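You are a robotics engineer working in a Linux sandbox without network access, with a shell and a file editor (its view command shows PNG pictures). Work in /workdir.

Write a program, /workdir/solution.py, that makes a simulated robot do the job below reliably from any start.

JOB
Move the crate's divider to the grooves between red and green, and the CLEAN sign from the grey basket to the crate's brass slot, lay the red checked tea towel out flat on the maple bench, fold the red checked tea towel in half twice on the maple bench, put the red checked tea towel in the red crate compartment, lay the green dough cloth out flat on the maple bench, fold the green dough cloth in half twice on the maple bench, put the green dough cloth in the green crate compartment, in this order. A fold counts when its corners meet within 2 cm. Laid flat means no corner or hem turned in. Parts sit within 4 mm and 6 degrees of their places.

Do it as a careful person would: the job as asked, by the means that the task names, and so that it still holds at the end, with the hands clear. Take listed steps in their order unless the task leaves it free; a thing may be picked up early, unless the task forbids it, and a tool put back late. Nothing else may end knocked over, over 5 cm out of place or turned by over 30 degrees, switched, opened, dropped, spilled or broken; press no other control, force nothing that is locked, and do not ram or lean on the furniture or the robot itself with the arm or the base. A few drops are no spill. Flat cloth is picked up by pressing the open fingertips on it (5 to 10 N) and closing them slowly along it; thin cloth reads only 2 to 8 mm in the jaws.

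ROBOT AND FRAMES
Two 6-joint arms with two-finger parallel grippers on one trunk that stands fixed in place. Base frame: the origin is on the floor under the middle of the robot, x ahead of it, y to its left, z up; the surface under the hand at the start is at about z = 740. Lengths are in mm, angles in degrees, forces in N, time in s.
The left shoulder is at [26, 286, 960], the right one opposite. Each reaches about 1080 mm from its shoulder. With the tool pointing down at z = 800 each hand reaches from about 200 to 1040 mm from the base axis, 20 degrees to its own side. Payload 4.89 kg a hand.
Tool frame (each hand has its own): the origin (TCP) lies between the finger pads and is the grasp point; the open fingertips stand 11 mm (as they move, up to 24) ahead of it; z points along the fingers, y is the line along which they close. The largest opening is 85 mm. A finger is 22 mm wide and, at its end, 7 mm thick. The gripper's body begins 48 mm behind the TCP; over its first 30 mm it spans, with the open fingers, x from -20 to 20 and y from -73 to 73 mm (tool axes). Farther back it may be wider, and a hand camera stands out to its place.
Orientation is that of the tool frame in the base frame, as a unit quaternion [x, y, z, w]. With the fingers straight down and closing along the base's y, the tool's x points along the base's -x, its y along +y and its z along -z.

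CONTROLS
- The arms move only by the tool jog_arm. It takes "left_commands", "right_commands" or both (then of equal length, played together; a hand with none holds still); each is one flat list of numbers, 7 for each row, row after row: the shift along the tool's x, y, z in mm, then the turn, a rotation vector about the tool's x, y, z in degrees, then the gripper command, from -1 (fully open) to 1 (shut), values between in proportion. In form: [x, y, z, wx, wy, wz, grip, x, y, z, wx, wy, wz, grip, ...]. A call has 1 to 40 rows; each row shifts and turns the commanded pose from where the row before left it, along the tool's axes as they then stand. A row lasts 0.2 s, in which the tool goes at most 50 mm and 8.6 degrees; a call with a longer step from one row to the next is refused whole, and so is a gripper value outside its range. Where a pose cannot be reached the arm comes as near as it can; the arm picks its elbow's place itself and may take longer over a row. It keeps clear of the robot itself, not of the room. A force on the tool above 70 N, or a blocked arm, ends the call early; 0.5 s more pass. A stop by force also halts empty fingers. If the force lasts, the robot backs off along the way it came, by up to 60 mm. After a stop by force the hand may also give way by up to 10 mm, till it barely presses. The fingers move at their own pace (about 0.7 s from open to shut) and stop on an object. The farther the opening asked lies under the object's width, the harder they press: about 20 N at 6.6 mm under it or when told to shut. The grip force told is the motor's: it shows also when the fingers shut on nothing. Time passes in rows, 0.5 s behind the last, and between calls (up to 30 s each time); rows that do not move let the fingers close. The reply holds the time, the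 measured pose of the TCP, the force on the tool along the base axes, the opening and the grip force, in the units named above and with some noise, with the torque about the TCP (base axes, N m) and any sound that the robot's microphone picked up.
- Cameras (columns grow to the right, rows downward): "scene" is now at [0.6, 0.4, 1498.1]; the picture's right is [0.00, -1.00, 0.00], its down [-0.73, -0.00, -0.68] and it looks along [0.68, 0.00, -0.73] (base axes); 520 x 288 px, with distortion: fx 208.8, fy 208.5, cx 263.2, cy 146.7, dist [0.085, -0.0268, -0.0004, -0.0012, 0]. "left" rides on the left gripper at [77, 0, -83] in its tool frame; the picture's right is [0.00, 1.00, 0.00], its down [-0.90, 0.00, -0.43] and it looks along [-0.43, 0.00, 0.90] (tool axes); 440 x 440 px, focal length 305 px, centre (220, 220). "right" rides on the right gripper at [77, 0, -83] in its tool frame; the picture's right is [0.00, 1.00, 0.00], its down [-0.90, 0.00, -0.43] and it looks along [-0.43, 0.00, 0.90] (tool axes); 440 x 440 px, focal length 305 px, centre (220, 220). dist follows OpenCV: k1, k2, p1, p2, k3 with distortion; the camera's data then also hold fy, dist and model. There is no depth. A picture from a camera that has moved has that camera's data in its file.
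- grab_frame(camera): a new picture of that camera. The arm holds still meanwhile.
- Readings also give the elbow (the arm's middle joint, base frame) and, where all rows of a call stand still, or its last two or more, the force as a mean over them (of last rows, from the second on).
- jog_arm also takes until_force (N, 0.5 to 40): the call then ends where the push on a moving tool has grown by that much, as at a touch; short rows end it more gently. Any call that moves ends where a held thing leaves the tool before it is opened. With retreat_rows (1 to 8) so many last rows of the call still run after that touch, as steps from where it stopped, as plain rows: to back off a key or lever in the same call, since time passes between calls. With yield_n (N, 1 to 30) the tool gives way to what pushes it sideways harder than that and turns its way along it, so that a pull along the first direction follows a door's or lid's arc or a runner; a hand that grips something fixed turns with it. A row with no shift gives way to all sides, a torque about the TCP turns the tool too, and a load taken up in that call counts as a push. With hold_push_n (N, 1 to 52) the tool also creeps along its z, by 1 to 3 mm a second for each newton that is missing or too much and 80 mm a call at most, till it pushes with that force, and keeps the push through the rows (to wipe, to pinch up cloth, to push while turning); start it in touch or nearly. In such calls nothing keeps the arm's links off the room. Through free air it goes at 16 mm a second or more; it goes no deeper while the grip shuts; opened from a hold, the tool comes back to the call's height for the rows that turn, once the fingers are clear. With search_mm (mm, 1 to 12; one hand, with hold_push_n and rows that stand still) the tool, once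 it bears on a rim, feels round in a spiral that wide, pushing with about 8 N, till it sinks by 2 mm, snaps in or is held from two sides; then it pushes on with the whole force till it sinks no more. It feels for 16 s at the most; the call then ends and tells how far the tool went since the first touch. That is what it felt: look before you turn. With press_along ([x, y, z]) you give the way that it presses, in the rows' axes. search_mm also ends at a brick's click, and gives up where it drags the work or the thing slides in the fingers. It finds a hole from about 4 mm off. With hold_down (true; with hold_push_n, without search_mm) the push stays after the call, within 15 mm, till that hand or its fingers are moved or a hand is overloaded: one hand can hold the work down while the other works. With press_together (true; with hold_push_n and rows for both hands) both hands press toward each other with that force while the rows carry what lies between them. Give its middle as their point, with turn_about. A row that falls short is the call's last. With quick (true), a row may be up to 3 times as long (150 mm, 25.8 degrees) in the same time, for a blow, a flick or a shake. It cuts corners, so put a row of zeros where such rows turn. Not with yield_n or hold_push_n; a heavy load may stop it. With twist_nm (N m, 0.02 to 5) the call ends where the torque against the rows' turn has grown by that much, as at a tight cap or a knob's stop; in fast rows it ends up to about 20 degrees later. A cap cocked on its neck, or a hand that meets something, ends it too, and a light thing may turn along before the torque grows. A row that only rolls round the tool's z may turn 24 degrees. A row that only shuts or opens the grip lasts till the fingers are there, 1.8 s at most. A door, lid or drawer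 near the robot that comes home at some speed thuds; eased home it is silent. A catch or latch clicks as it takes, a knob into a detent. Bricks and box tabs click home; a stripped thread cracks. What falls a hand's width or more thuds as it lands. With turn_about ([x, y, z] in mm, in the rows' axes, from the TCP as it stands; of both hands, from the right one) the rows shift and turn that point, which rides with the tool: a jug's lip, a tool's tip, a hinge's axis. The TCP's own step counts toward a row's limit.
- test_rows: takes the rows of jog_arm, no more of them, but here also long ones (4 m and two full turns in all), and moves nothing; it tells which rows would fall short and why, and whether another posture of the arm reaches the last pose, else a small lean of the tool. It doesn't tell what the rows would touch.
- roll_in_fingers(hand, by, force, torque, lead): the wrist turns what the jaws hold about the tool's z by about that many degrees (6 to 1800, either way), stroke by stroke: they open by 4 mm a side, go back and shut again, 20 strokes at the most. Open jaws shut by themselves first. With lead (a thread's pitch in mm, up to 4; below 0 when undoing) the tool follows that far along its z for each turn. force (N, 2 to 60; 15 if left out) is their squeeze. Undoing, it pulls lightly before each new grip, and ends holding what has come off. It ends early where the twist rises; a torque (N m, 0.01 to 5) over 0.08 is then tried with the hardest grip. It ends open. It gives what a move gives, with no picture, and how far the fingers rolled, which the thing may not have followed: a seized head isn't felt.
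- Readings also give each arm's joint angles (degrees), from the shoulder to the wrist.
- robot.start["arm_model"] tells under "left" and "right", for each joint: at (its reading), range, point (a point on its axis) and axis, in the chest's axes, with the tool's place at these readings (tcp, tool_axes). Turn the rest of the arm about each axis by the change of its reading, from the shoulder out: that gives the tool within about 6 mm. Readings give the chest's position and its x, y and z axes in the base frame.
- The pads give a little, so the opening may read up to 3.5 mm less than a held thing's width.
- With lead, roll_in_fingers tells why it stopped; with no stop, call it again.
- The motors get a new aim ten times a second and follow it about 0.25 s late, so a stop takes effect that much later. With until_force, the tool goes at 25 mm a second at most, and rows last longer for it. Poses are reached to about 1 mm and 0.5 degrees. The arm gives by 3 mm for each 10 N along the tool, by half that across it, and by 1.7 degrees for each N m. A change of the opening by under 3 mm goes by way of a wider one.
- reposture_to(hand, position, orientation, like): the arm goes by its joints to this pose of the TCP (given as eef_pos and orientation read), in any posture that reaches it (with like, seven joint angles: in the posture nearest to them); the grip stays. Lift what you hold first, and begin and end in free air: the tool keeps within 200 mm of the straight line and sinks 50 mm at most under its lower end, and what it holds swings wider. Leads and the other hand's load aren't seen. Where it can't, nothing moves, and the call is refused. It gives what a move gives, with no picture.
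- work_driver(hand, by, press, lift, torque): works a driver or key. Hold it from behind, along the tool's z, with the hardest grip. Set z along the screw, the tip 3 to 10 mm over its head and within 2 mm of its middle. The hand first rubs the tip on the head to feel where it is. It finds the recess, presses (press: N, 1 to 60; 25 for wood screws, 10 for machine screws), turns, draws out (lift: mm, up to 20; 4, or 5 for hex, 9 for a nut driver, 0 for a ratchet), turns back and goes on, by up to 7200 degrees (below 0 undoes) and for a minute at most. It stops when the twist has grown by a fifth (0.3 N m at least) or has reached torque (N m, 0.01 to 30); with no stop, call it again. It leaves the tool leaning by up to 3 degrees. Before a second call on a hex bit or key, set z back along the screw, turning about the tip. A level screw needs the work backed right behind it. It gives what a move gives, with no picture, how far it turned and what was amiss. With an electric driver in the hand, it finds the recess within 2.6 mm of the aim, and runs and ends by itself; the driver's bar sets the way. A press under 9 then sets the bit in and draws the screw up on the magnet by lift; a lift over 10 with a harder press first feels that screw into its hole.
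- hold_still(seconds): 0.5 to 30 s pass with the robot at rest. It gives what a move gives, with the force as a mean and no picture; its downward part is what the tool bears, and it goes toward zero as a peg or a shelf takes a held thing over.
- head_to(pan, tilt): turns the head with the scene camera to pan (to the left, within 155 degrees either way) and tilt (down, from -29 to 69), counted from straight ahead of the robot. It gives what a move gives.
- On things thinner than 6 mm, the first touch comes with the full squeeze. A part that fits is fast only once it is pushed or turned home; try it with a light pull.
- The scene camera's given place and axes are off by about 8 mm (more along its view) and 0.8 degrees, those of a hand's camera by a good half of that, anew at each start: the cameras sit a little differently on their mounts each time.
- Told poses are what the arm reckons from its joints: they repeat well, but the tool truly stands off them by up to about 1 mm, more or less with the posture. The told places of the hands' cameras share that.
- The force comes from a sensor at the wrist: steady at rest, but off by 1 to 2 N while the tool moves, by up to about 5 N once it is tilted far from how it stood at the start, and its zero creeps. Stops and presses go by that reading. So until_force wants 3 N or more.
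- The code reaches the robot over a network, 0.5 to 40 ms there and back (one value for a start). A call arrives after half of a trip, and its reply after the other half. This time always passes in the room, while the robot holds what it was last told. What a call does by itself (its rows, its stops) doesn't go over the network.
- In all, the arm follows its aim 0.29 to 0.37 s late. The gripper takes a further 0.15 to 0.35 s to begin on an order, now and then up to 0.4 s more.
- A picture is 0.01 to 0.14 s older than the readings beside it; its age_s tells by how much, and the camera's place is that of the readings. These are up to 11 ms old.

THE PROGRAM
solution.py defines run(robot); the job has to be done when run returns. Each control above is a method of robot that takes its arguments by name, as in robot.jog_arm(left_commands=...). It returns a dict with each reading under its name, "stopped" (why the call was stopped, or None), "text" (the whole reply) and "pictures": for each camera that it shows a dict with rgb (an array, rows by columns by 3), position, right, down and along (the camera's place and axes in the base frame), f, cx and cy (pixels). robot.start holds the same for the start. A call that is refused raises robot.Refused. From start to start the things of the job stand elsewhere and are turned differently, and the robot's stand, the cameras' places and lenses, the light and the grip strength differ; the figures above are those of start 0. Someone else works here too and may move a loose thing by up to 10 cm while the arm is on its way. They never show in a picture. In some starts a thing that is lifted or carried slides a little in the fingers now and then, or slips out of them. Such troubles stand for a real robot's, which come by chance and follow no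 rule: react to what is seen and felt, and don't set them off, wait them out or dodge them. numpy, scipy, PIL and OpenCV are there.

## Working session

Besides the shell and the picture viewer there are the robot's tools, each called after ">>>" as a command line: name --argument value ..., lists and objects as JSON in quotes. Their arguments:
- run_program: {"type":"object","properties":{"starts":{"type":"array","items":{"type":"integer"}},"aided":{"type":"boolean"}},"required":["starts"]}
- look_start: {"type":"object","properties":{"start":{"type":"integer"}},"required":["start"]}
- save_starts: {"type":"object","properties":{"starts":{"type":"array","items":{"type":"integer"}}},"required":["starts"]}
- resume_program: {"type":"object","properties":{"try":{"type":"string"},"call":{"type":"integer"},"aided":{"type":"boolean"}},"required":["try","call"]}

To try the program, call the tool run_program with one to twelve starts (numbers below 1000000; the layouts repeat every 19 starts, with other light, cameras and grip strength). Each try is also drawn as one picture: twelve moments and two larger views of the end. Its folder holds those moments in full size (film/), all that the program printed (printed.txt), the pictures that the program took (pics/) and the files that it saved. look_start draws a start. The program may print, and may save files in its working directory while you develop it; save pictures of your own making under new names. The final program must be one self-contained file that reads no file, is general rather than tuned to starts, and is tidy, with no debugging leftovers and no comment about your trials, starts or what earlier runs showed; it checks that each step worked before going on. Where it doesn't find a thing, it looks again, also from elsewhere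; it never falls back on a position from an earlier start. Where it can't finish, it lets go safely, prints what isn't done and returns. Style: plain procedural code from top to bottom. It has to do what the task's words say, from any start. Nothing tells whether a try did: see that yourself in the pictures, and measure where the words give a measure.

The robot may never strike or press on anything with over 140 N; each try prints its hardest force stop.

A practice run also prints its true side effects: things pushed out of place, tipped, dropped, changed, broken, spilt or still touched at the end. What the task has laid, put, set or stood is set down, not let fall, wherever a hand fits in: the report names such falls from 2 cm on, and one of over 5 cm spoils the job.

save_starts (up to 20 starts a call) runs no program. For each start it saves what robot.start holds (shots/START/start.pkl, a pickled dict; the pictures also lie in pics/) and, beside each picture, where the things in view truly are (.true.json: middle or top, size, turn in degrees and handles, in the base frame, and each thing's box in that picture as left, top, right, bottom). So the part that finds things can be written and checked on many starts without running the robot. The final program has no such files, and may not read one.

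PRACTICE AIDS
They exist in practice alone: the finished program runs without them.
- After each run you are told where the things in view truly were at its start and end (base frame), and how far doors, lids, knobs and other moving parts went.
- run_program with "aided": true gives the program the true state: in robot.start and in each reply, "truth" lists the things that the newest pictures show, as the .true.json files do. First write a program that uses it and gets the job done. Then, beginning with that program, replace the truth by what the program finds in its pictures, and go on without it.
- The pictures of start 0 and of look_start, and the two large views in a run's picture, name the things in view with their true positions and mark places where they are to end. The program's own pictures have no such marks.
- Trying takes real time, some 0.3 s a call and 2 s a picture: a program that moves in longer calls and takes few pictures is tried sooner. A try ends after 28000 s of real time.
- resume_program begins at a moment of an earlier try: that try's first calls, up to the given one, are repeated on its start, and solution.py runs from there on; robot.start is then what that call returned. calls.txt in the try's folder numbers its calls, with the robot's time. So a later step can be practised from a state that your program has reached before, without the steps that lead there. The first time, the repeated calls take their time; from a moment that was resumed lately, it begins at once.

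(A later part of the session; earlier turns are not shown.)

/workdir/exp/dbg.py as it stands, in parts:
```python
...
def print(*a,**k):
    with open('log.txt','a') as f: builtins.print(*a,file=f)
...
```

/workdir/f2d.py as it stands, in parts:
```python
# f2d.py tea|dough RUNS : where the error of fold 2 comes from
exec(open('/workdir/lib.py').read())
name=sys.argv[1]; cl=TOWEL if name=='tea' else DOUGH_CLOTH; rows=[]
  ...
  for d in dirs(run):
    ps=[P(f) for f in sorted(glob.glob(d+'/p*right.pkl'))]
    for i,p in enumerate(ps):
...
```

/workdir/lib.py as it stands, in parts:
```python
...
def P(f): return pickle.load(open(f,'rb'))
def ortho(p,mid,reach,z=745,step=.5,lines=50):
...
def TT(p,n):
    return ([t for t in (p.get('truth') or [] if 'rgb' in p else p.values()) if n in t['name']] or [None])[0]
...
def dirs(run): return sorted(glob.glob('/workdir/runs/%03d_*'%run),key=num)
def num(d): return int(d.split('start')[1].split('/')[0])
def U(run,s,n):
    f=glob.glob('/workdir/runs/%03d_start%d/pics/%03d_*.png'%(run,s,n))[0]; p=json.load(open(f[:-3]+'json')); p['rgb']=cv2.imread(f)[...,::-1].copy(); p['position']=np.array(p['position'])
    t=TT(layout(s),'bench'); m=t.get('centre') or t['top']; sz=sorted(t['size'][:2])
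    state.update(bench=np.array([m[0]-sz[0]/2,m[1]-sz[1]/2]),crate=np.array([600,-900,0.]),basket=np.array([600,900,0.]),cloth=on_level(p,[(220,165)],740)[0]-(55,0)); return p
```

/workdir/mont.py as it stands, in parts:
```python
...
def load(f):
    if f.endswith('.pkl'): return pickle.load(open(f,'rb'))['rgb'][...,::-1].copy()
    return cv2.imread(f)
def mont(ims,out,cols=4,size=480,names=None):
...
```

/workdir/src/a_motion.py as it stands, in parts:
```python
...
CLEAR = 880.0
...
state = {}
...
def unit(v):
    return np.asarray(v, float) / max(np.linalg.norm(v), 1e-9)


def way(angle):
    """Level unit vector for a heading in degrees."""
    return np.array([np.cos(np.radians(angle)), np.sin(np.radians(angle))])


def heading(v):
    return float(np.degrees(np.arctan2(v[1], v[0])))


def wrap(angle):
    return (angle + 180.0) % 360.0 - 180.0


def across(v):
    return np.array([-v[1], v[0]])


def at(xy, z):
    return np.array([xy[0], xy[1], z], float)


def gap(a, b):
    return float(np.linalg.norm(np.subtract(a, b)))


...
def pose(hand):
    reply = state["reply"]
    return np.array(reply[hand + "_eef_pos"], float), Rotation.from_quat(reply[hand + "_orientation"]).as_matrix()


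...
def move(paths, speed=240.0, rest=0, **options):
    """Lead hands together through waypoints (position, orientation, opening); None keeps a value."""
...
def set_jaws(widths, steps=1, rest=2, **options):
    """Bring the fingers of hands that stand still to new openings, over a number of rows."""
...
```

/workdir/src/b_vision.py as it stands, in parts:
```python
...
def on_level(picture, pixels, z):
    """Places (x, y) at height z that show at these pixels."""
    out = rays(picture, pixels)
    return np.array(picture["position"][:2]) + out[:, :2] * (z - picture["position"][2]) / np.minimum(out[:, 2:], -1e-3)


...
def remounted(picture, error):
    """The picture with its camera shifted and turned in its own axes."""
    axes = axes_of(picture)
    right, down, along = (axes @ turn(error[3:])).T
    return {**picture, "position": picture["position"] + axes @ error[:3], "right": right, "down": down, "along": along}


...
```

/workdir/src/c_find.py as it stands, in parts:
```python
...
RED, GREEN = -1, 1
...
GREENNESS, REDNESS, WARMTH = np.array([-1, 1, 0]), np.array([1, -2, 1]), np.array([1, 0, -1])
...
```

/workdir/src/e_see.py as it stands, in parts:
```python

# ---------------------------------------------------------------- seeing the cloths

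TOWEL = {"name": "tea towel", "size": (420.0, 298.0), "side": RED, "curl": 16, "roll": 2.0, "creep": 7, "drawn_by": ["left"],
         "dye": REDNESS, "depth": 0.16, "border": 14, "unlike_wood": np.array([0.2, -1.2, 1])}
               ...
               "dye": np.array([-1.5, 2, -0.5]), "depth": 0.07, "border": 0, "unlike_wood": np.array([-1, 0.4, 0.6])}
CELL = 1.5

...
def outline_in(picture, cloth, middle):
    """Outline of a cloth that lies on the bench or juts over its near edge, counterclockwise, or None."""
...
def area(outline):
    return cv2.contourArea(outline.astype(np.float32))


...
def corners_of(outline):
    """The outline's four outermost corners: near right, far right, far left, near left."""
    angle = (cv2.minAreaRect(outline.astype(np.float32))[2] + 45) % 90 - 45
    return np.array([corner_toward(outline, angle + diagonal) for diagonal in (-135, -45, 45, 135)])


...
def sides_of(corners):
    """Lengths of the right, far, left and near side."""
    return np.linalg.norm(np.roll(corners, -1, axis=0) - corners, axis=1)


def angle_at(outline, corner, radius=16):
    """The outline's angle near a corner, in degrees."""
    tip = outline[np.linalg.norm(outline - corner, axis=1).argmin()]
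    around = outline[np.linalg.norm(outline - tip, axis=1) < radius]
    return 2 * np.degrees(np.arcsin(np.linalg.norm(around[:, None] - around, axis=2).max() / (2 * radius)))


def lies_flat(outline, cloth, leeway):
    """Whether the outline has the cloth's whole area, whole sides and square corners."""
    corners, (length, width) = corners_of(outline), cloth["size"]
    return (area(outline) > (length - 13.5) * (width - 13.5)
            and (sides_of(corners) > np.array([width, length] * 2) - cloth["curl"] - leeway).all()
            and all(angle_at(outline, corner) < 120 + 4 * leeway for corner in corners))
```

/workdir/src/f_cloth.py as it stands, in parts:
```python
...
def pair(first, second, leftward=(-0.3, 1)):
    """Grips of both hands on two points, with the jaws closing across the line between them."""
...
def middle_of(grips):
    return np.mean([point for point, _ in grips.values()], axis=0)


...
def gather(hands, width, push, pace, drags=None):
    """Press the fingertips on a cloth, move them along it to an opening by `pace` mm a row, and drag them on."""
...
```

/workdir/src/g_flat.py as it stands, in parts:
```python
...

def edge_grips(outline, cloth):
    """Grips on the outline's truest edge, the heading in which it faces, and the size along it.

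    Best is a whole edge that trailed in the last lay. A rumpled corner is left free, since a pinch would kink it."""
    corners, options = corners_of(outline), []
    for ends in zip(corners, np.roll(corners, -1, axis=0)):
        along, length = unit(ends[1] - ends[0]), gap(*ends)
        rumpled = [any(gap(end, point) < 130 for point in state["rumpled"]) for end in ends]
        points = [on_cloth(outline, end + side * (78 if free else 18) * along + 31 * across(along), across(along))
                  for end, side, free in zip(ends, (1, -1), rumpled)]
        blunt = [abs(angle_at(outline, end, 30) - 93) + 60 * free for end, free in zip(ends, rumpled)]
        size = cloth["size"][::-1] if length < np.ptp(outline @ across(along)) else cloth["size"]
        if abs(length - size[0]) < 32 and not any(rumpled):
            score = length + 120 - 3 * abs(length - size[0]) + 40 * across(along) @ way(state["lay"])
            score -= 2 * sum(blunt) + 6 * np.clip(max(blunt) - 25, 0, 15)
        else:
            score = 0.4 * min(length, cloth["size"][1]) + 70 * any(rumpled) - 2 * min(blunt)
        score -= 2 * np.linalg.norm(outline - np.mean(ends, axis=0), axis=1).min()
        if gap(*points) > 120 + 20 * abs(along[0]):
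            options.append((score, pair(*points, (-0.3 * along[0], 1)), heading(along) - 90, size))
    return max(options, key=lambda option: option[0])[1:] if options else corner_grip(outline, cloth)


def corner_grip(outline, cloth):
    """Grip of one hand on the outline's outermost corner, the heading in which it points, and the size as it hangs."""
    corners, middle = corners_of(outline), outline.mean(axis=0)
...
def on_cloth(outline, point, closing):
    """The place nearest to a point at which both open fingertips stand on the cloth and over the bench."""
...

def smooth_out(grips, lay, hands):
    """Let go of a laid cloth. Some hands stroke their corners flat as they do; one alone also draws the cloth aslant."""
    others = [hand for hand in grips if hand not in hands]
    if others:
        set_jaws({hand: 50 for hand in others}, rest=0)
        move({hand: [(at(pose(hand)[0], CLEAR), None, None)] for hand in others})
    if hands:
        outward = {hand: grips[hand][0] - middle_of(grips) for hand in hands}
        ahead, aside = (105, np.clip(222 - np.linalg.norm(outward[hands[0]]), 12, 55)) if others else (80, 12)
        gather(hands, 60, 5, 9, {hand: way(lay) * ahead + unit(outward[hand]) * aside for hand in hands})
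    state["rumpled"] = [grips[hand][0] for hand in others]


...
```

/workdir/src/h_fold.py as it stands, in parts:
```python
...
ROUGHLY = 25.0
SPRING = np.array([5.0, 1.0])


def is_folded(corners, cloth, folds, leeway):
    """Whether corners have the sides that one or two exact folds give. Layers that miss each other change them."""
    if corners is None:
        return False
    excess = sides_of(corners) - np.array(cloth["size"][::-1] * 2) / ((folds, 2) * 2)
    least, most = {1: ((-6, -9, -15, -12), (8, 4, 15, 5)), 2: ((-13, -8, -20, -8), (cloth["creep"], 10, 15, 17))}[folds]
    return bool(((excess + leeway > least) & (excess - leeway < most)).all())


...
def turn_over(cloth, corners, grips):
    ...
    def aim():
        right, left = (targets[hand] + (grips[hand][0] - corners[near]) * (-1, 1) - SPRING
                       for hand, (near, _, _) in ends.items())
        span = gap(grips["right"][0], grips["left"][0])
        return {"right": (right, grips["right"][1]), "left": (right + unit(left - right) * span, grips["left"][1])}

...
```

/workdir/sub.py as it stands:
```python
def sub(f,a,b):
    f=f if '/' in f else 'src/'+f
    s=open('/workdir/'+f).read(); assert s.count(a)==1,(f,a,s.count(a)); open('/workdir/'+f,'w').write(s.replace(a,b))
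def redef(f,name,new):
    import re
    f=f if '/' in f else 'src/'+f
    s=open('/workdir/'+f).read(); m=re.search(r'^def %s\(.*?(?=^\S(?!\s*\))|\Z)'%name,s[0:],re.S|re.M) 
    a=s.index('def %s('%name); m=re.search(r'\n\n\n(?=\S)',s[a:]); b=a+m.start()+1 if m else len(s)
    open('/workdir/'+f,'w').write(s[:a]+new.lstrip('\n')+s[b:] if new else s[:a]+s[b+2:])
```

```bash
cd /workdir && cat > /tmp/ed.py <<'E'
from sub import *
import re
f='src/e_see.py'
s=open(f).read()
a=s.index('TOWEL = {'); b=s.index('CELL = 1.5')
s=s[:a]+'''# Beside its looks, each cloth has allowances in mm for its stiffness: how far a flat side may curl short, how far the
# layers roll in the first fold, how far the hem springs on in the second, and how much a good packet's sides may exceed.
TOWEL = {"name": "tea towel", "size": (420.0, 298.0), "side": RED, "drawn_by": ["left"],
         "dye": REDNESS, "depth": 0.16, "border": 14, "unlike_wood": np.array([0.2, -1.2, 1]),
         "curl": 16, "roll": 2.0, "spring": (5.0, 2.0), "excess": (7, 10, 15, 17)}
DOUGH_CLOTH = {"name": "dough cloth", "size": (280.0, 280.0), "side": GREEN, "drawn_by": [],
               "dye": np.array([-1.5, 2, -0.5]), "depth": 0.07, "border": 0, "unlike_wood": np.array([-1, 0.4, 0.6]),
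               "curl": 24, "roll": 3.5, "spring": (7.5, -1.0), "excess": (4, 10, 15, 12)}
'''+s[b:]
s=s.replace("seeing the cloths\n\n# Beside","seeing the cloths\n# Beside").replace("may exceed.\nTOWEL","may exceed.\n\nTOWEL")
open(f,'w').write(s)
f='src/h_fold.py'
sub(f,"SPRING = np.array([5.0, 1.0])\n","")
sub(f,'* (-1, 1) - SPRING','* (-1, 1) - cloth["spring"]')
sub(f,'(cloth["creep"], 10, 15, 17)','cloth["excess"]')
f='src/g_flat.py'
redef(f,'edge_grips','''def edge_grips(outline, cloth):
    """Grips on the outline's truest edge, the heading in which it faces, and the size along it.

    Best is a whole edge that trailed in the last lay. A rumpled corner is left free, since a pinch would kink it."""
    corners, options = corners_of(outline), []
    for ends in zip(corners, np.roll(corners, -1, axis=0)):
        along, length = unit(ends[1] - ends[0]), gap(*ends)
        size = cloth["size"][::-1] if length < np.ptp(outline @ across(along)) else cloth["size"]
        rumpled = [any(gap(end, point) < 130 for point in state["rumpled"]) for end in ends]
        whole = abs(length - size[0]) < 32 and not all(rumpled)
        rumpled = [each and not whole for each in rumpled]
        points = [on_cloth(outline, end + side * (78 if free else 18) * along + 31 * across(along), across(along))
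                  for end, side, free in zip(ends, (1, -1), rumpled)]
        blunt = [abs(angle_at(outline, end, 30) - 93) + 60 * free for end, free in zip(ends, rumpled)]
        if whole:
            score = length + 120 - 3 * abs(length - size[0]) + 40 * across(along) @ way(state["lay"])
            score -= 2 * sum(blunt) + 6 * np.clip(max(blunt) - 25, 0, 15)
        else:
            score = 0.4 * min(length, cloth["size"][1]) + 70 * any(rumpled) - 2 * min(blunt)
        score -= 2 * np.linalg.norm(outline - np.mean(ends, axis=0), axis=1).min()
        if gap(*points) > 120 + 20 * abs(along[0]):
            leftward = (-0.4 * (1 if size[0] > size[1] else along[0]), 1)
            options.append((score, pair(*points, leftward), heading(along) - 90, size))
    return max(options, key=lambda option: option[0])[1:] if options else corner_grip(outline, cloth)
''')
redef(f,'smooth_out','''def smooth_out(grips, lay, hands):
    """Let go of a laid cloth. Some hands stroke their corners flat as they do; one alone also draws the cloth aslant."""
    others = [hand for hand in grips if hand not in hands]
    if others:
        set_jaws({hand: 50 for hand in others}, rest=0)
        move({hand: [(at(pose(hand)[0], CLEAR), None, None)] for hand in others})
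    if hands:
        outward = {hand: grips[hand][0] - middle_of(grips) for hand in hands}
        ahead, aside = (105, np.clip(222 - np.linalg.norm(outward[hands[0]]), 12, 55)) if others else (80, 12)
        gather(hands, 60, 5, 9, {hand: way(lay) * ahead + unit(outward[hand]) * aside for hand in hands})
    state["rumpled"] = [(point + pose(hand)[0][:2]) / 2 for hand, (point, _) in grips.items() if others]
''')
E
PYTHONPATH=/workdir python3 /tmp/ed.py; cat > /tmp/t2.py <<'E'
exec(open('/workdir/lib.py').read())
for run in (66,59):
 for d in dirs(run):
  out=[]
  ps=[p for f in sorted(glob.glob(d+'/p*right.pkl')) for p in [P(f)] if 'see' in p['who']]
  last=None
  for p in ps:
    name,cl=('tea',TOWEL) if not p['state']['filled'] else ('dough',DOUGH_CLOTH); t=TT(p,name)
    state['rumpled']=[]; state.update(p['state']); o=outline_in(remounted(p,state['mounts']['right']),cl,state['cloth'])
    if o is None or area(o)<.6*np.prod(cl['size']) or lies_flat(o,cl,0): continue
    if area(o)<.9*np.prod(cl['size']): c=corners_of(o); state['rumpled']=[c[0],c[3]]
    g,fac,size=edge_grips(o,cl); out.append('%s%d:%d/%d'%(name[0],wrap(fac),gap(g['left'][0],g['right'][0]),wrap(90-heading(g['left'][0]-g['right'][0]))))
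  print(num(d),*out,end=' | ')
E
python3 /tmp/t2.py
```

```text
144 t-2:374/2 t-2:372/2 | 145 t-2:381/2 t-2:381/2 | 146 t-1:379/1 t-1:381/1 | 147 t-1:379/1 t-1:381/1 | 148 t-3:380/3 t-3:380/3 | 149 t-5:357/5 t-5:357/5 t0:253/0 t89:375/-89 | 150 t0:382/0 t0:382/0 | 151 t-4:358/4 t-3:359/3 | 153 t2:367/-2 | 154 t-4:377/4 t-3:378/3 t0:256/0 t-91:378/-88 | 350 t94:146/85 t92:238/87 t93:249/86 t93:246/86 t90:253/90 t-3:260/3 t-2:258/2 | 361 t-3:360/3 t89:261/90 t176:377/3 t2:376/-2 t2:384/-2 t1:384/-1 | 114 t-9:378/9 t-9:377/9 d9:243/-9 | 116 | 117 t-7:379/7 t-7:379/7 d0:243/0 | 118 t-8:382/8 t-8:382/8 d0:243/0 | 119 t-6:378/6 d7:244/-7 | 120 t-6:385/6 d7:245/-7 | 121 t-5:380/5 t-5:380/5 d0:241/0 | 123 t81:157/-83 t83:217/-83 t89:366/90 t89:376/90 t89:381/90 t-91:379/-88 t0:381/0 t0:381/0 t-177:379/-2 t0:384/0 t0:384/0 | 125 t-8:381/8 d0:244/0 | 127 t-7:379/7 t-7:380/7 d0:243/0 | 129 t-6:382/6 t-6:383/6 d4:242/-4 | 131 t-9:383/9 t-9:383/9 d11:244/-11 | 
```

```bash
cd /workdir && cat > /tmp/t3.py <<'E'
exec(open('/workdir/lib.py').read())
run=68; ims=[]; size=310
for d in dirs(run):
  s=num(d); fs=sorted(glob.glob(d+'/pics/*_right.png')); N=lambda f:int(f.split('/')[-1][:3])
  ps=[dict(json.load(open(f[:-3]+'json')),n=N(f),file=f) for f in fs]
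  for p in ps: p['position']=np.array(p['position']); p['m']=on_level(p,[(220,165)],740)[0]
  ps=[p for p in ps if p['n']>90 and abs(p['m'][1])<230 and 1180<p['position'][2]]
  p=[p for p,q in zip(ps,ps[1:]+[None]) if not(q and q['n']-p['n']<=3)][1]
  state.update(crate=np.array([0,-2000,0]),basket=np.array([0,2000,0]),bench=np.array([200,-600]),rumpled=[],lay=180)
  p=dict(U(run,s,p['n']),m=p['m']); o=outline_in(p,TOWEL,p['m']); c=corners_of(o)
  if sides_of(c)[0]<350: continue
  print(s,sides_of(c).astype(int),[int(angle_at(o,k,30)) for k in c],c[2].round())
  im,px=ortho(p,(o.min(0)+o.max(0))/2,225,745,450/size,0); ims.append(im)
mont(ims,'/workdir/v/m.png',6,size)
E
python3 /tmp/t3.py; grep -n "^def spare" -A16 src/a_motion.py
```

```text
373 [387 280 413 282] [82, 98, 93, 87] [772.  95.]
374 [418 298 438 301] [96, 99, 96, 74] [822.  80.]
377 [410 297 418 285] [76, 96, 90, 87] [771.  86.]
378 [404 289 413 279] [93, 98, 93, 90] [830.  85.]
379 [425 291 413 289] [76, 92, 96, 90] [868.  39.]
380 [409 289 410 295] [92, 93, 95, 91] [819. 132.]
110:def spare(hand, position, orientation):
111-    return posture(hand, position, orientation)["spare"]
112-
113-
114-def bearing(hand, xy):
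115-    """Heading from the arm's base to a place."""
116-    return heading(np.asarray(xy)[:2] - state["arms"][hand]["base"][:2])
117-
118-
119-def sweep(hand, start, goal, count):
120-    """Poses from one pose to another, along which the wrist rolls the way that its range allows."""
121-    rolls = [posture(hand, *end)["roll"] for end in (start, goal)]
122-    poses = []
123-    for part in np.linspace(0, 1, count + 1)[1:]:
124-        position = start[0] + (goal[0] - start[0]) * part
125-        fingers = unit(start[1][:, 2] + (goal[1][:, 2] - start[1][:, 2]) * part)
126-        facing = leaning(np.degrees(np.arccos(min(-fingers[2], 1))), heading(fingers)) @ tool()
```

View /workdir/v/m.png

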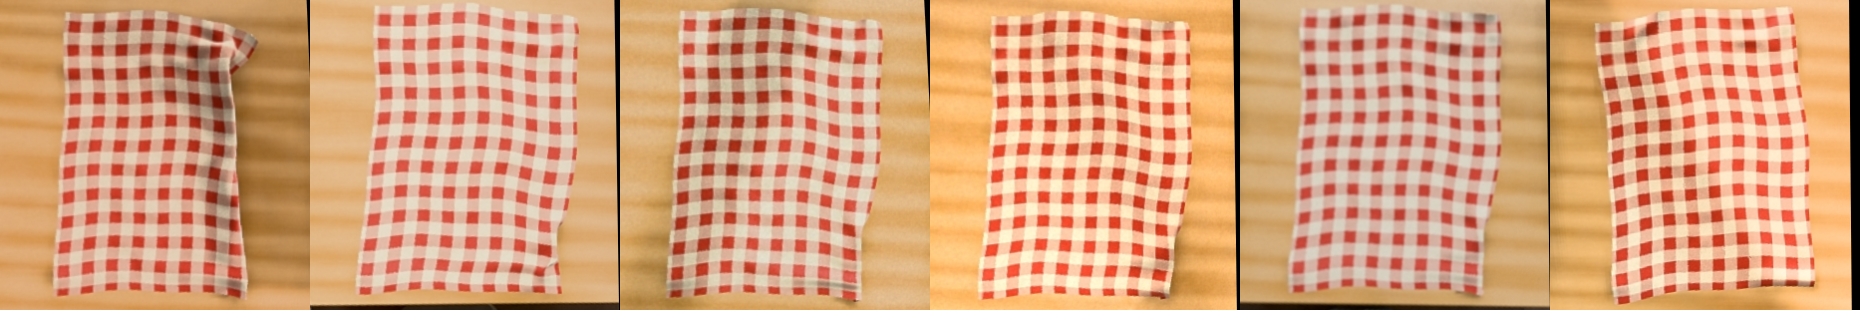

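```bash
cd /workdir && wc -l src/*.py && cat src/g_flat.py
```

```text
  239 src/a_motion.py
   76 src/b_vision.py
  234 src/c_find.py
   75 src/d_crate.py
  199 src/d_fallen.py
  181 src/d_plates.py
  130 src/e_see.py
  113 src/f_cloth.py
  152 src/g_flat.py
  221 src/h_fold.py
   50 src/i_main.py
 1670 total


# ---------------------------------------------------------------- laying a cloth out flat

def measure_edge():
    """Look closely at the bench's near edge."""
    for distance in (260, 320, 380):
        middle = (state["bench"][0] + 5, state["work"][1])
        near = near_edge_in(look("right", at(middle, BENCH), distance, -bearing("right", middle)), middle)
        if near is not None:
            state["bench"][0], state["work"][0] = near, max(near + 190, 590)
            return
    raise RuntimeError("the bench's edge cannot be seen")


def basket_grips(picture, cloth):
    """Grips on the two corners of a cloth that lie toward the basket's middle, or None."""
    basket = state["basket"]
    spots = grid((0, 0), 200, 0, CELL)[..., :2]
    rgb = sample(picture, np.dstack([world(basket, spots), np.full(spots.shape[:2], FLOOR + 12)]))
    own, other = (dyed_like(rgb, each) & within(spots, BASKET_HALF - 8)
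                  for each in (cloth, TOWEL if cloth is DOUGH_CLOTH else DOUGH_CLOTH))
    if own.sum() * CELL ** 2 < 1500:
        return None
    body = shrunk(grown(own, 30), 30 - cloth["border"])
    fit_for = (cv2.blur(body.astype(np.float32), (13, 33)) > 0.85) & within(spots, BASKET_HALF - (57, 24))
    if other.sum() * CELL ** 2 > 1500:
        fit_for &= ~grown(other, 45)
    if not fit_for.any():
        return None
    inward = -np.sign(spots[own][:, 0].mean())
    points = [world(basket, spots[fit_for][(spots[fit_for] @ (0.5 * inward, side)).argmax()]) for side in (-1, 1)]
    grips = {hand: (point, reaching(hand, at(point, BASKET_RIM), tool(yaw), yaw))
             for hand, point, yaw in zip(HANDS, points, (basket[2] + 90, basket[2] - 90))}
    return grips if points[0][1] - points[1][1] > 140 else {"left": grips["left"]}


def edge_grips(outline, cloth):
    """Grips on the outline's truest edge, the heading in which it faces, and the size along it.

    Best is a whole edge that trailed in the last lay. A rumpled corner is left free, since a pinch would kink it."""
    corners, options = corners_of(outline), []
    for ends in zip(corners, np.roll(corners, -1, axis=0)):
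        along, length = unit(ends[1] - ends[0]), gap(*ends)
        size = cloth["size"][::-1] if length < np.ptp(outline @ across(along)) else cloth["size"]
        rumpled = [any(gap(end, point) < 130 for point in state["rumpled"]) for end in ends]
        whole = abs(length - size[0]) < 32 and not all(rumpled)
        rumpled = [each and not whole for each in rumpled]
        points = [on_cloth(outline, end + side * (78 if free else 18) * along + 31 * across(along), across(along))
                  for end, side, free in zip(ends, (1, -1), rumpled)]
        blunt = [abs(angle_at(outline, end, 30) - 93) + 60 * free for end, free in zip(ends, rumpled)]
        if whole:
            score = length + 120 - 3 * abs(length - size[0]) + 40 * across(along) @ way(state["lay"])
            score -= 2 * sum(blunt) + 6 * np.clip(max(blunt) - 25, 0, 15)
        else:
            score = 0.4 * min(length, cloth["size"][1]) + 70 * any(rumpled) - 2 * min(blunt)
        score -= 2 * np.linalg.norm(outline - np.mean(ends, axis=0), axis=1).min()
        if gap(*points) > 120 + 20 * abs(along[0]):
            leftward = (-0.4 * (1 if size[0] > size[1] else along[0]), 1)
            options.append((score, pair(*points, leftward), heading(along) - 90, size))
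    return max(options, key=lambda option: option[0])[1:] if options else corner_grip(outline, cloth)


def corner_grip(outline, cloth):
    """Grip of one hand on the outline's outermost corner, the heading in which it points, and the size as it hangs."""
    corners, middle = corners_of(outline), outline.mean(axis=0)
    tip = corners[(np.linalg.norm(corners - middle, axis=1) + corners @ (0.05, -0.05)).argmax()]
    inward = unit(middle - tip)
    grips = {"right": (on_cloth(outline, tip + 35 * inward, inward), tool(heading(inward) % 180 - 90))}
    return grips, heading(-inward), (0, 0.82 * np.hypot(*cloth["size"]))


def on_cloth(outline, point, closing):
    """The place nearest to a point at which both open fingertips stand on the cloth and over the bench."""
    spots = grid(point, 60, 0, 4)[..., :2].reshape(-1, 2)
    spots, border = spots[spots[:, 0] > state["bench"][0] + 25], outline.astype(np.float32)
    for spot in spots[np.argsort(np.linalg.norm(spots - point, axis=1))]:
        if all(cv2.pointPolygonTest(border, tuple(spot + side * 13 * closing), True) > 9 for side in (1, -1)):
            return spot
    return point


def smooth_out(grips, lay, hands):
    """Let go of a laid cloth. Some hands stroke their corners flat as they do; one alone also draws the cloth aslant."""
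    others = [hand for hand in grips if hand not in hands]
    if others:
        set_jaws({hand: 50 for hand in others}, rest=0)
        move({hand: [(at(pose(hand)[0], CLEAR), None, None)] for hand in others})
    if hands:
        outward = {hand: grips[hand][0] - middle_of(grips) for hand in hands}
        ahead, aside = (105, np.clip(222 - np.linalg.norm(outward[hands[0]]), 12, 55)) if others else (80, 12)
        gather(hands, 60, 5, 9, {hand: way(lay) * ahead + unit(outward[hand]) * aside for hand in hands})
    state["rumpled"] = [(point + pose(hand)[0][:2]) / 2 for hand, (point, _) in grips.items() if others]


def lay_out(grips, facing, size, cornered=()):
    """Lift a cloth by an edge, draw that taut and drag the cloth down on the bench. Hands at its corners smooth them out."""
    length, drop = np.array(size) - 30
    line = grips["left"][0] - grips["right"][0] if len(grips) == 2 else way((facing + 90) % 180)
    spin, slack = wrap(90 - heading(line)), max(length - np.linalg.norm(line), 0)
    cornered = cornered if len(grips) == 2 else ()
    lay = state["lay"] = 180 * (abs(wrap(facing + spin)) > 90)
    margin = 48 if len(cornered) == 2 else 85
    middle = state["cloth"] = np.maximum(state["work"], (state["bench"][0] + drop / 2 + margin, -np.inf))
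    middle = middle - (0, 40 * (("left" in cornered) - ("right" in cornered)))
    goal = moved(grips, middle, spin)
    follow([over(grips, lay, 0, 0.45 * drop + 50),
            over(moved(grips, 0.6 * middle_of(grips) + 0.4 * middle, spin / 2), lay, 0, drop + 60),
            over(goal, lay, -100, drop + 50)], 180, rest=3)
    if len(grips) == 2 and slack > 20 and holds(grips):
        step = over(moved(goal, middle, 0, slack), lay, -100, drop + 50)
        move({hand: [step[hand]] for hand in grips}, speed=15, until_force=3.5)
        span = gap(*(pose(hand)[0] + pose(hand)[1][:, 2] * TIPS for hand in HANDS))
        goal = moved(goal, middle, 0, span - np.linalg.norm(line) - 10)
    start, (end, hem) = -drop / 2 - 75, (drop / 2 - 75, 28) if cornered else (drop / 2, 42)
    follow([over(goal, lay, *step) for step in ((start, drop + 30), (start + 10, drop - 8), (start + 60, drop - 32),
                                                (end - 25, hem + 22, -9), (end + hem / 3.5, hem, -9))], 150, rest=2)
    follow([over(goal, lay, end, 7, -9)], 90)
    smooth_out(moved(goal, middle + way(lay) * end), lay, [hand for hand in cornered if holds([hand])])


def fetch(cloth):
    """Take a cloth from the basket to the bench, until the basket stands aside without it."""
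    for _ in range(6):
        grips = basket_grips(arrange("basket", state["aside"]), cloth)
        if grips is None:
            return
        if pinch(grips, 42, FLOOR + 3):
            lay_out(grips, 180, cloth["size"], cloth["drawn_by"])
    raise RuntimeError(f"the {cloth['name']} does not come out of the basket")


def lay_flat(cloth):
    """Lay a cloth out by its edges, or by a corner while it stays doubled, until it lies flat. Gives its corners."""
    doubled = 0
    for lays in range(20):
        outline = see(cloth, 500)
        if outline is None:
            fetch(cloth)
            continue
        corners = corners_of(outline)
        if lies_flat(outline, cloth, np.clip(lays - 3, 0, 12) / 2):
            return corners
        doubled = doubled + 1 if area(outline) < 0.65 * np.prod(cloth["size"]) else 0
        grips, facing, size = (corner_grip if doubled % 4 == 3 else edge_grips)(outline, cloth)
        if pinch(grips, 46) or pinch(grips, 52):
            lay_out(grips, facing, size, [hand for hand in grips if min(gap(grips[hand][0], each) for each in corners) < 60])
        else:
            state["lay"] = facing
            for name in THINGS:
                arrange(name, state["aside"])
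    raise RuntimeError(f"the {cloth['name']} does not lie flat")
```

```bash
cd /workdir && cat src/h_fold.py src/i_main.py
```

```text
# ---------------------------------------------------------------- folding

FOLD_JUT, STOW_JUT = 20.0, 24.0
INSET = 42.0
DRAWN = 7.0
ROUGHLY = 25.0


def is_folded(corners, cloth, folds, leeway):
    """Whether corners have the sides that one or two exact folds give. Layers that miss each other change them."""
    if corners is None:
        return False
    excess = sides_of(corners) - np.array(cloth["size"][::-1] * 2) / ((folds, 2) * 2)
    least, most = {1: ((-6, -9, -15, -12), (8, 4, 15, 5)), 2: ((-13, -8, -20, -8), cloth["excess"])}[folds]
    return bool(((excess + leeway > least) & (excess - leeway < most)).all())


def corners_seen(cloth):
    outline = see(cloth, 415)
    return None if outline is None else corners_of(outline)


def fold_once(cloth, corners):
    """Pinch up the flat cloth's middle line, let the halves hang side by side and drag them down together."""
    near, far = (corners[0] + corners[3]) / 2, (corners[1] + corners[2]) / 2
    along = unit(far - near)
    near -= across(along) * cloth["roll"]
    skew = turn(UP * np.clip(0.9 * (corners[1] - corners[2]) @ along - 8, -10, 10))
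    grips = {hand: (point, skew @ facing) for hand, (point, facing) in pair(near + along * 14, far - along * 14).items()}
    if not (pinch(grips, 40) or pinch(grips, 44)):
        return None
    drop = cloth["size"][0] / 2
    goal, start = moved(grips, state["work"] + (0, 105), -heading(along)), -drop - 85
    follow([over(grips, 90, 0, 0.6 * drop), over(goal, 90, start + drop / 2, drop + 10), over(goal, 90, start, drop + 5)],
           150, rest=2)
    follow([over(goal, 90, start + ahead, z) for ahead, z in
            ((25, drop - 30), (70, drop - 80), (80, drop - 45), (drop + 20, 30), (drop + 40, 14), (drop + 85, 12))], 130)
    set_jaws({hand: 45 for hand in grips}, rest=0)
    state["cloth"] = state["work"]
    return corners_seen(cloth)


def jut_out(cloth, corners, side, jut):
    """Slide a folded cloth under the fingertips until one of its sides juts over the near edge. Gives its corners.

    The jutting hem droops into shade, so its place is reckoned from the far corners."""
    near, lengths = state["bench"][0], sides_of(corners)[[side - 3, side - 1]]
    for tolerance in (6, 8, 11):
        first, second, middle = corners[side], corners[side - 3], corners.mean(axis=0)
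        along = unit(second - first)
        depth = 21 + max(jut, near - min(first[0], second[0]))
        spot = (first + second) / 2 + across(along) * depth
        grips, spin = {"right": (spot, tool(heading(along) + 90))}, wrap(-90 - heading(along))
        state["cloth"] = (near - jut + depth, state["work"][1]) - turn(UP * spin)[:2, :2] @ (spot - middle)
        settle_on(grips, OPEN, BENCH + 6)
        press("right", 7)
        path = []
        for part in np.linspace(0, 1, 13)[1:]:
            twist = turn(UP * spin * part)
            place = middle + (state["cloth"] - middle) * part + twist[:2, :2] @ (spot - middle)
            path.append((at(place, pose("right")[0][2]), twist @ grips["right"][1], None))
        move({"right": path}, speed=100, hold_push_n=7)
        corners, side = corners_seen(cloth), 3
        if corners is None:
            break
        corners[[0, 3], 0] = corners[[1, 2], 0] - lengths
        if (np.abs(near - jut - corners[[0, 3], 0]) < (tolerance, tolerance + 6)).all():
            return corners
    return None


def scoop_lean():
    """How far the fingers may lean away from the robot at the bench's edge, with the wrist clear of the trunk."""
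    return np.interp(state["bench"][0], (250, 295), (24, 35))


def clamp(grips, layers):
    """Bring the lower finger up under the layers that jut over the edge and shut on them. Tells whether all are held."""
    lean = scoop_lean()

    def lower_tip(ahead, height, width):
        tips = (ahead, height) + way(lean) * width / 2 + way(lean - 90) * (TIPS - tips_ahead(width))
        return over(grips, 0, *tips, lean, width)

    travel({hand: step[:2] for hand, step in lower_tip(-40, 12, OPEN).items()}, OPEN)
    follow([lower_tip(*step) for step in (
        (-36, -14, OPEN), (-23, -26, OPEN), (-10, -30, OPEN), (-9, -22, 76), (-8, -14, 66), (-7, -7, 56), (-6, -2, 48),
        (-5, 2, 40), (-4, 4, 32), (-3, 5, 24), (-2, 6, 16), (-1, 6.5, 8), (0, 7, 0))], 80, rest=1)
    if holds(grips, thinnest=0.35 + 0.8 * layers):
        return True
    follow([lower_tip(*step) for step in ((-8, 0, 24), (-14, -6, 48), (-26, -12, 80), (-38, -10, 80), (-38, 30, 80))], 50)
    return False


def lay_down(grips, lay, height, lean, widths):
    """Open leaning fingers by stages and draw them off the clamped hem, so that it tips over flat."""
    for stage, width in enumerate(widths):
        follow([over(grips, lay, *(way(90 - lean) * (8 * stage + back) + (0, height)), -lean, width)
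                for back in (1, 3, 5, 7)], 70)
    follow([over(grips, lay, lean * 0.8, height + 22, -lean), over(grips, lay, lean * 1.2, height + 80, -lean)], 70)


def turn_over(cloth, corners, grips):
    """Turn the clamped near corners over onto the far ones, and look where these lie before setting down."""
    ends = {"right": (0, 1, -45), "left": (3, 2, 45)}
    targets = {hand: corners[far] - (DRAWN, 0) for hand, (_, far, _) in ends.items()}

    def aim():
        right, left = (targets[hand] + (grips[hand][0] - corners[near]) * (-1, 1) - cloth["spring"]
                       for hand, (near, _, _) in ends.items())
        span = gap(grips["right"][0], grips["left"][0])
        return {"right": (right, grips["right"][1]), "left": (right + unit(left - right) * span, grips["left"][1])}

    def arch(twelfths):
        height = 0.375 * gap(middle_of(grips), middle_of(aim()))
        follow([over(between(grips, aim(), (1 - np.cos(np.pi * part)) / 2), 0, 0, 7 + 4 * part + height * np.sin(np.pi * part),
                     scoop_lean() * (1 - part) - 45 * part) for part in np.array(twelfths) / 12], 100, rest=2)

    arch(range(1, 11))
    for hand, (_, _, diagonal) in ends.items():
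        targets[hand] = corner_near(photo(hand), cloth, targets[hand], diagonal)
    arch((11, 12))
    for hand in HANDS:
        lay_down({hand: aim()[hand]}, 0, 11, 45, (16, 32))
    state["cloth"] = middle_of(aim()) - (45, 0)


def fold_again(cloth, corners):
    """Take the halved cloth by its near end and fold it away from the robot."""
    near = state["bench"][0]
    for more in (0, 5, 10):
        corners = jut_out(cloth, corners, 3, FOLD_JUT + more)
        if not is_folded(corners, cloth, 1, ROUGHLY):
            break
        grips = pair(np.array([near, corners[0][1] + 16]), np.array([near, corners[3][1] - 15]))
        if clamp(grips, 2):
            turn_over(cloth, corners, grips)
            break
    return corners_seen(cloth)


def peel(grips):
    """Pinch up no more than the top layer. Tells whether it is held."""
    return any(pinch(grips, width, BENCH + 4, thickest)
               for width, thickest in ((31, 2.6), (28, 2.6), (36, 2.6), (32, 3.6), (42, 3.6)))


def undo_one_fold(cloth, corners):
    """Take the upper layer of a halved cloth by its free corners and lay the cloth out by them."""
    along = unit(corners[1] - corners[0])
    inset = max(24, state["bench"][0] + 14 - corners[0][0])
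    grips = pair(corners[0] + inset * along + 34 * across(along), corners[1] - 18 * along + 34 * across(along))
    if peel(grips):
        lay_out(grips, heading(along) - 90, cloth["size"][::-1], HANDS)


def undo_two_folds(cloth, corners):
    """Turn the packet's top corner back with one hand, take the next with the other and lay the cloth out by them."""
    along = unit(corners[2] - corners[1])
    spot = corners[1] + 22 * along + 32 * across(along)
    back = unit(across(corners[2] - corners[0]))
    grips = pair(spot, spot + back * max(2 * (corners[0] - spot) @ back, 135))
    first, aside = {"left": (spot, tool(heading(along)))}, {"left": grips["left"]}
    travel({"right": parked("right")})
    if peel(first):
        follow([over(between(first, aside, part), 0, 0, z) for part, z in ((0.33, 65), (0.67, 60), (1, 30))], 120)
        held = peel({"right": (spot, leaning(10, heading(back)) @ tool(heading(along)))})
        lay_out(grips if held else aside, heading(back) + 90, cloth["size"])


# ---------------------------------------------------------------- stowing

def carry(cloth, grips, aside):
    """Lift the clamped packet, draw it over the crate's wall and lay it down in its compartment."""
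    crate, side, length = state["crate"], cloth["side"], cloth["size"][0] / 2
    lay, drop, end = (crate[2] + 90) % 180 - 180, length - STOW_JUT, length / 2 - STOW_JUT - 7
    goal = moved(grips, world(crate, (side * (CRATE_ENDS[side] + 3) / 2, 0)) + way(lay + 90) * aside, lay + 180)
    hanging, beside = moved(grips, middle_of(grips) + (0.85 * drop, 0)), moved(goal, middle_of(goal) - way(lay) * 170)
    lift = ((0.1, 0.3, 28), (0.35, 0.68, 15), (0.7, 0.95, 5))
    follow([over(grips, 0, ahead * drop, z * drop, lean) for ahead, z, lean in lift]
           + [over(between(hanging, beside, part), 0, 0, drop + 35) for part in (0, 0.5, 1)], 120, rest=3)
    follow([over(goal, lay, *step) for step in ((-100, drop + 25, -5), (end - 0.55 * drop, 0.75 * drop + 15, -12),
                                                (end - 30, 50, -20), (end - 8, 24, -20), (end, 17, -20))], 100, rest=1)
    lay_down(moved(goal, middle_of(goal) + way(lay) * end), lay, 17, 20, (16,))


def packet_in(picture, cloth):
    """Whether the white of the cloth's pattern shows in its compartment, spread no wider than on a packet."""
    middle = (cloth["side"] * CRATE_ENDS[cloth["side"]] / 2, 0)
    spots = grid(middle, 140, 0, CELL)[..., :2]
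    rgb = sample(picture, np.dstack([world(state["crate"], spots), np.full(spots.shape[:2], FLOOR + 10)]))
    pale = rgb.min(axis=-1)
    white = (pale > 1.35 * cv2.morphologyEx(pale, cv2.MORPH_OPEN, np.ones((23, 23)))) & (pale > 0.63 * rgb.max(axis=-1))
    white = ndimage.binary_opening(white & ~dyed_like(rgb, cloth), np.ones((2, 2)))
    spots = spots[white & within(spots - middle, (abs(middle[0]) - 8, CRATE_SIDE - 6))]
    return (len(spots) * CELL ** 2 > 500
            and np.ptp(np.percentile(spots, (2, 98), axis=0), axis=0).max() < cloth["size"][0] / 2 + 22)


def stow(cloth, corners):
    """Turn the packet's open side over the bench's edge, clamp it near its corners and carry it to the crate.

    A packet that falls open there is brought back to the bench. Tells whether it lies in the crate."""
    for side, more in ((0, 0), (3, 4), (3, 8)):
        corners = jut_out(cloth, corners, side, STOW_JUT + more)
        if corners is None:
            break
        find("crate")
        grips = {"right": (np.array([state["bench"][0], corners[0][1] + INSET]), tool(-90))}
        if clamp(grips, 4):
            carry(cloth, grips, gap(corners[0], corners[3]) / 2 - INSET)
            state["filled"] = True
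            if any(packet_in(find("crate"), cloth) for _ in range(2)):
                return True
            grips = {"right": (grooves(cloth["side"] * 90)[:2], tool())}
            if any(pinch(grips, width, FLOOR + 8) for width in (42, 50, 58)):
                lay_out(grips, 180, cloth["size"])
            break
    return False


# ---------------------------------------------------------------- the job

def put_away(cloth):
    """Lay a cloth out flat, fold it twice and stow it; undo folds that come out badly and begin anew."""
    fetch(cloth)
    for leeway in (0, 0, 1, 2, 3, 5):
        corners = fold_once(cloth, lay_flat(cloth))
        if is_folded(corners, cloth, 1, leeway):
            corners = fold_again(cloth, corners)
        if is_folded(corners, cloth, 2, leeway):
            if stow(cloth, corners):
                return
        elif is_folded(corners, cloth, 2, ROUGHLY):
            undo_two_folds(cloth, corners)
        elif is_folded(corners, cloth, 1, ROUGHLY):
            undo_one_fold(cloth, corners)
    raise RuntimeError(f"the {cloth['name']} does not come out folded")


def put_back():
    for name in THINGS:
        arrange(name, state["homes"])


def let_go():
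    """Set down whatever the hands hold, open them and take them away."""
    for hand in HANDS:
        if state["width"][hand] == 0 and opening(hand) > 0.8:
            lower(hand, FLOOR + TIPS, 5)
            set_jaws({hand: 30}, rest=0)
    travel({hand: parked(hand) for hand in HANDS}, OPEN)


def run(robot):
    wake(robot)
    steps = [("moving the divider", (survey, plan_room, move_divider)),
             ("moving the CLEAN sign", (move_sign,)),
             ("folding and stowing the tea towel", (measure_edge, lambda: put_away(TOWEL))),
             ("folding and stowing the dough cloth", (lambda: put_away(DOUGH_CLOTH),)),
             ("sliding the crate and the basket back", (put_back,))]
    try:
        while steps:
            for action in steps[0][1]:
                action()
            steps.pop(0)
    except (RuntimeError, robot.Refused) as trouble:
        print(f"Stopped, since {trouble}. Not done: {', '.join(name for name, _ in steps)}.")
    let_go()
```

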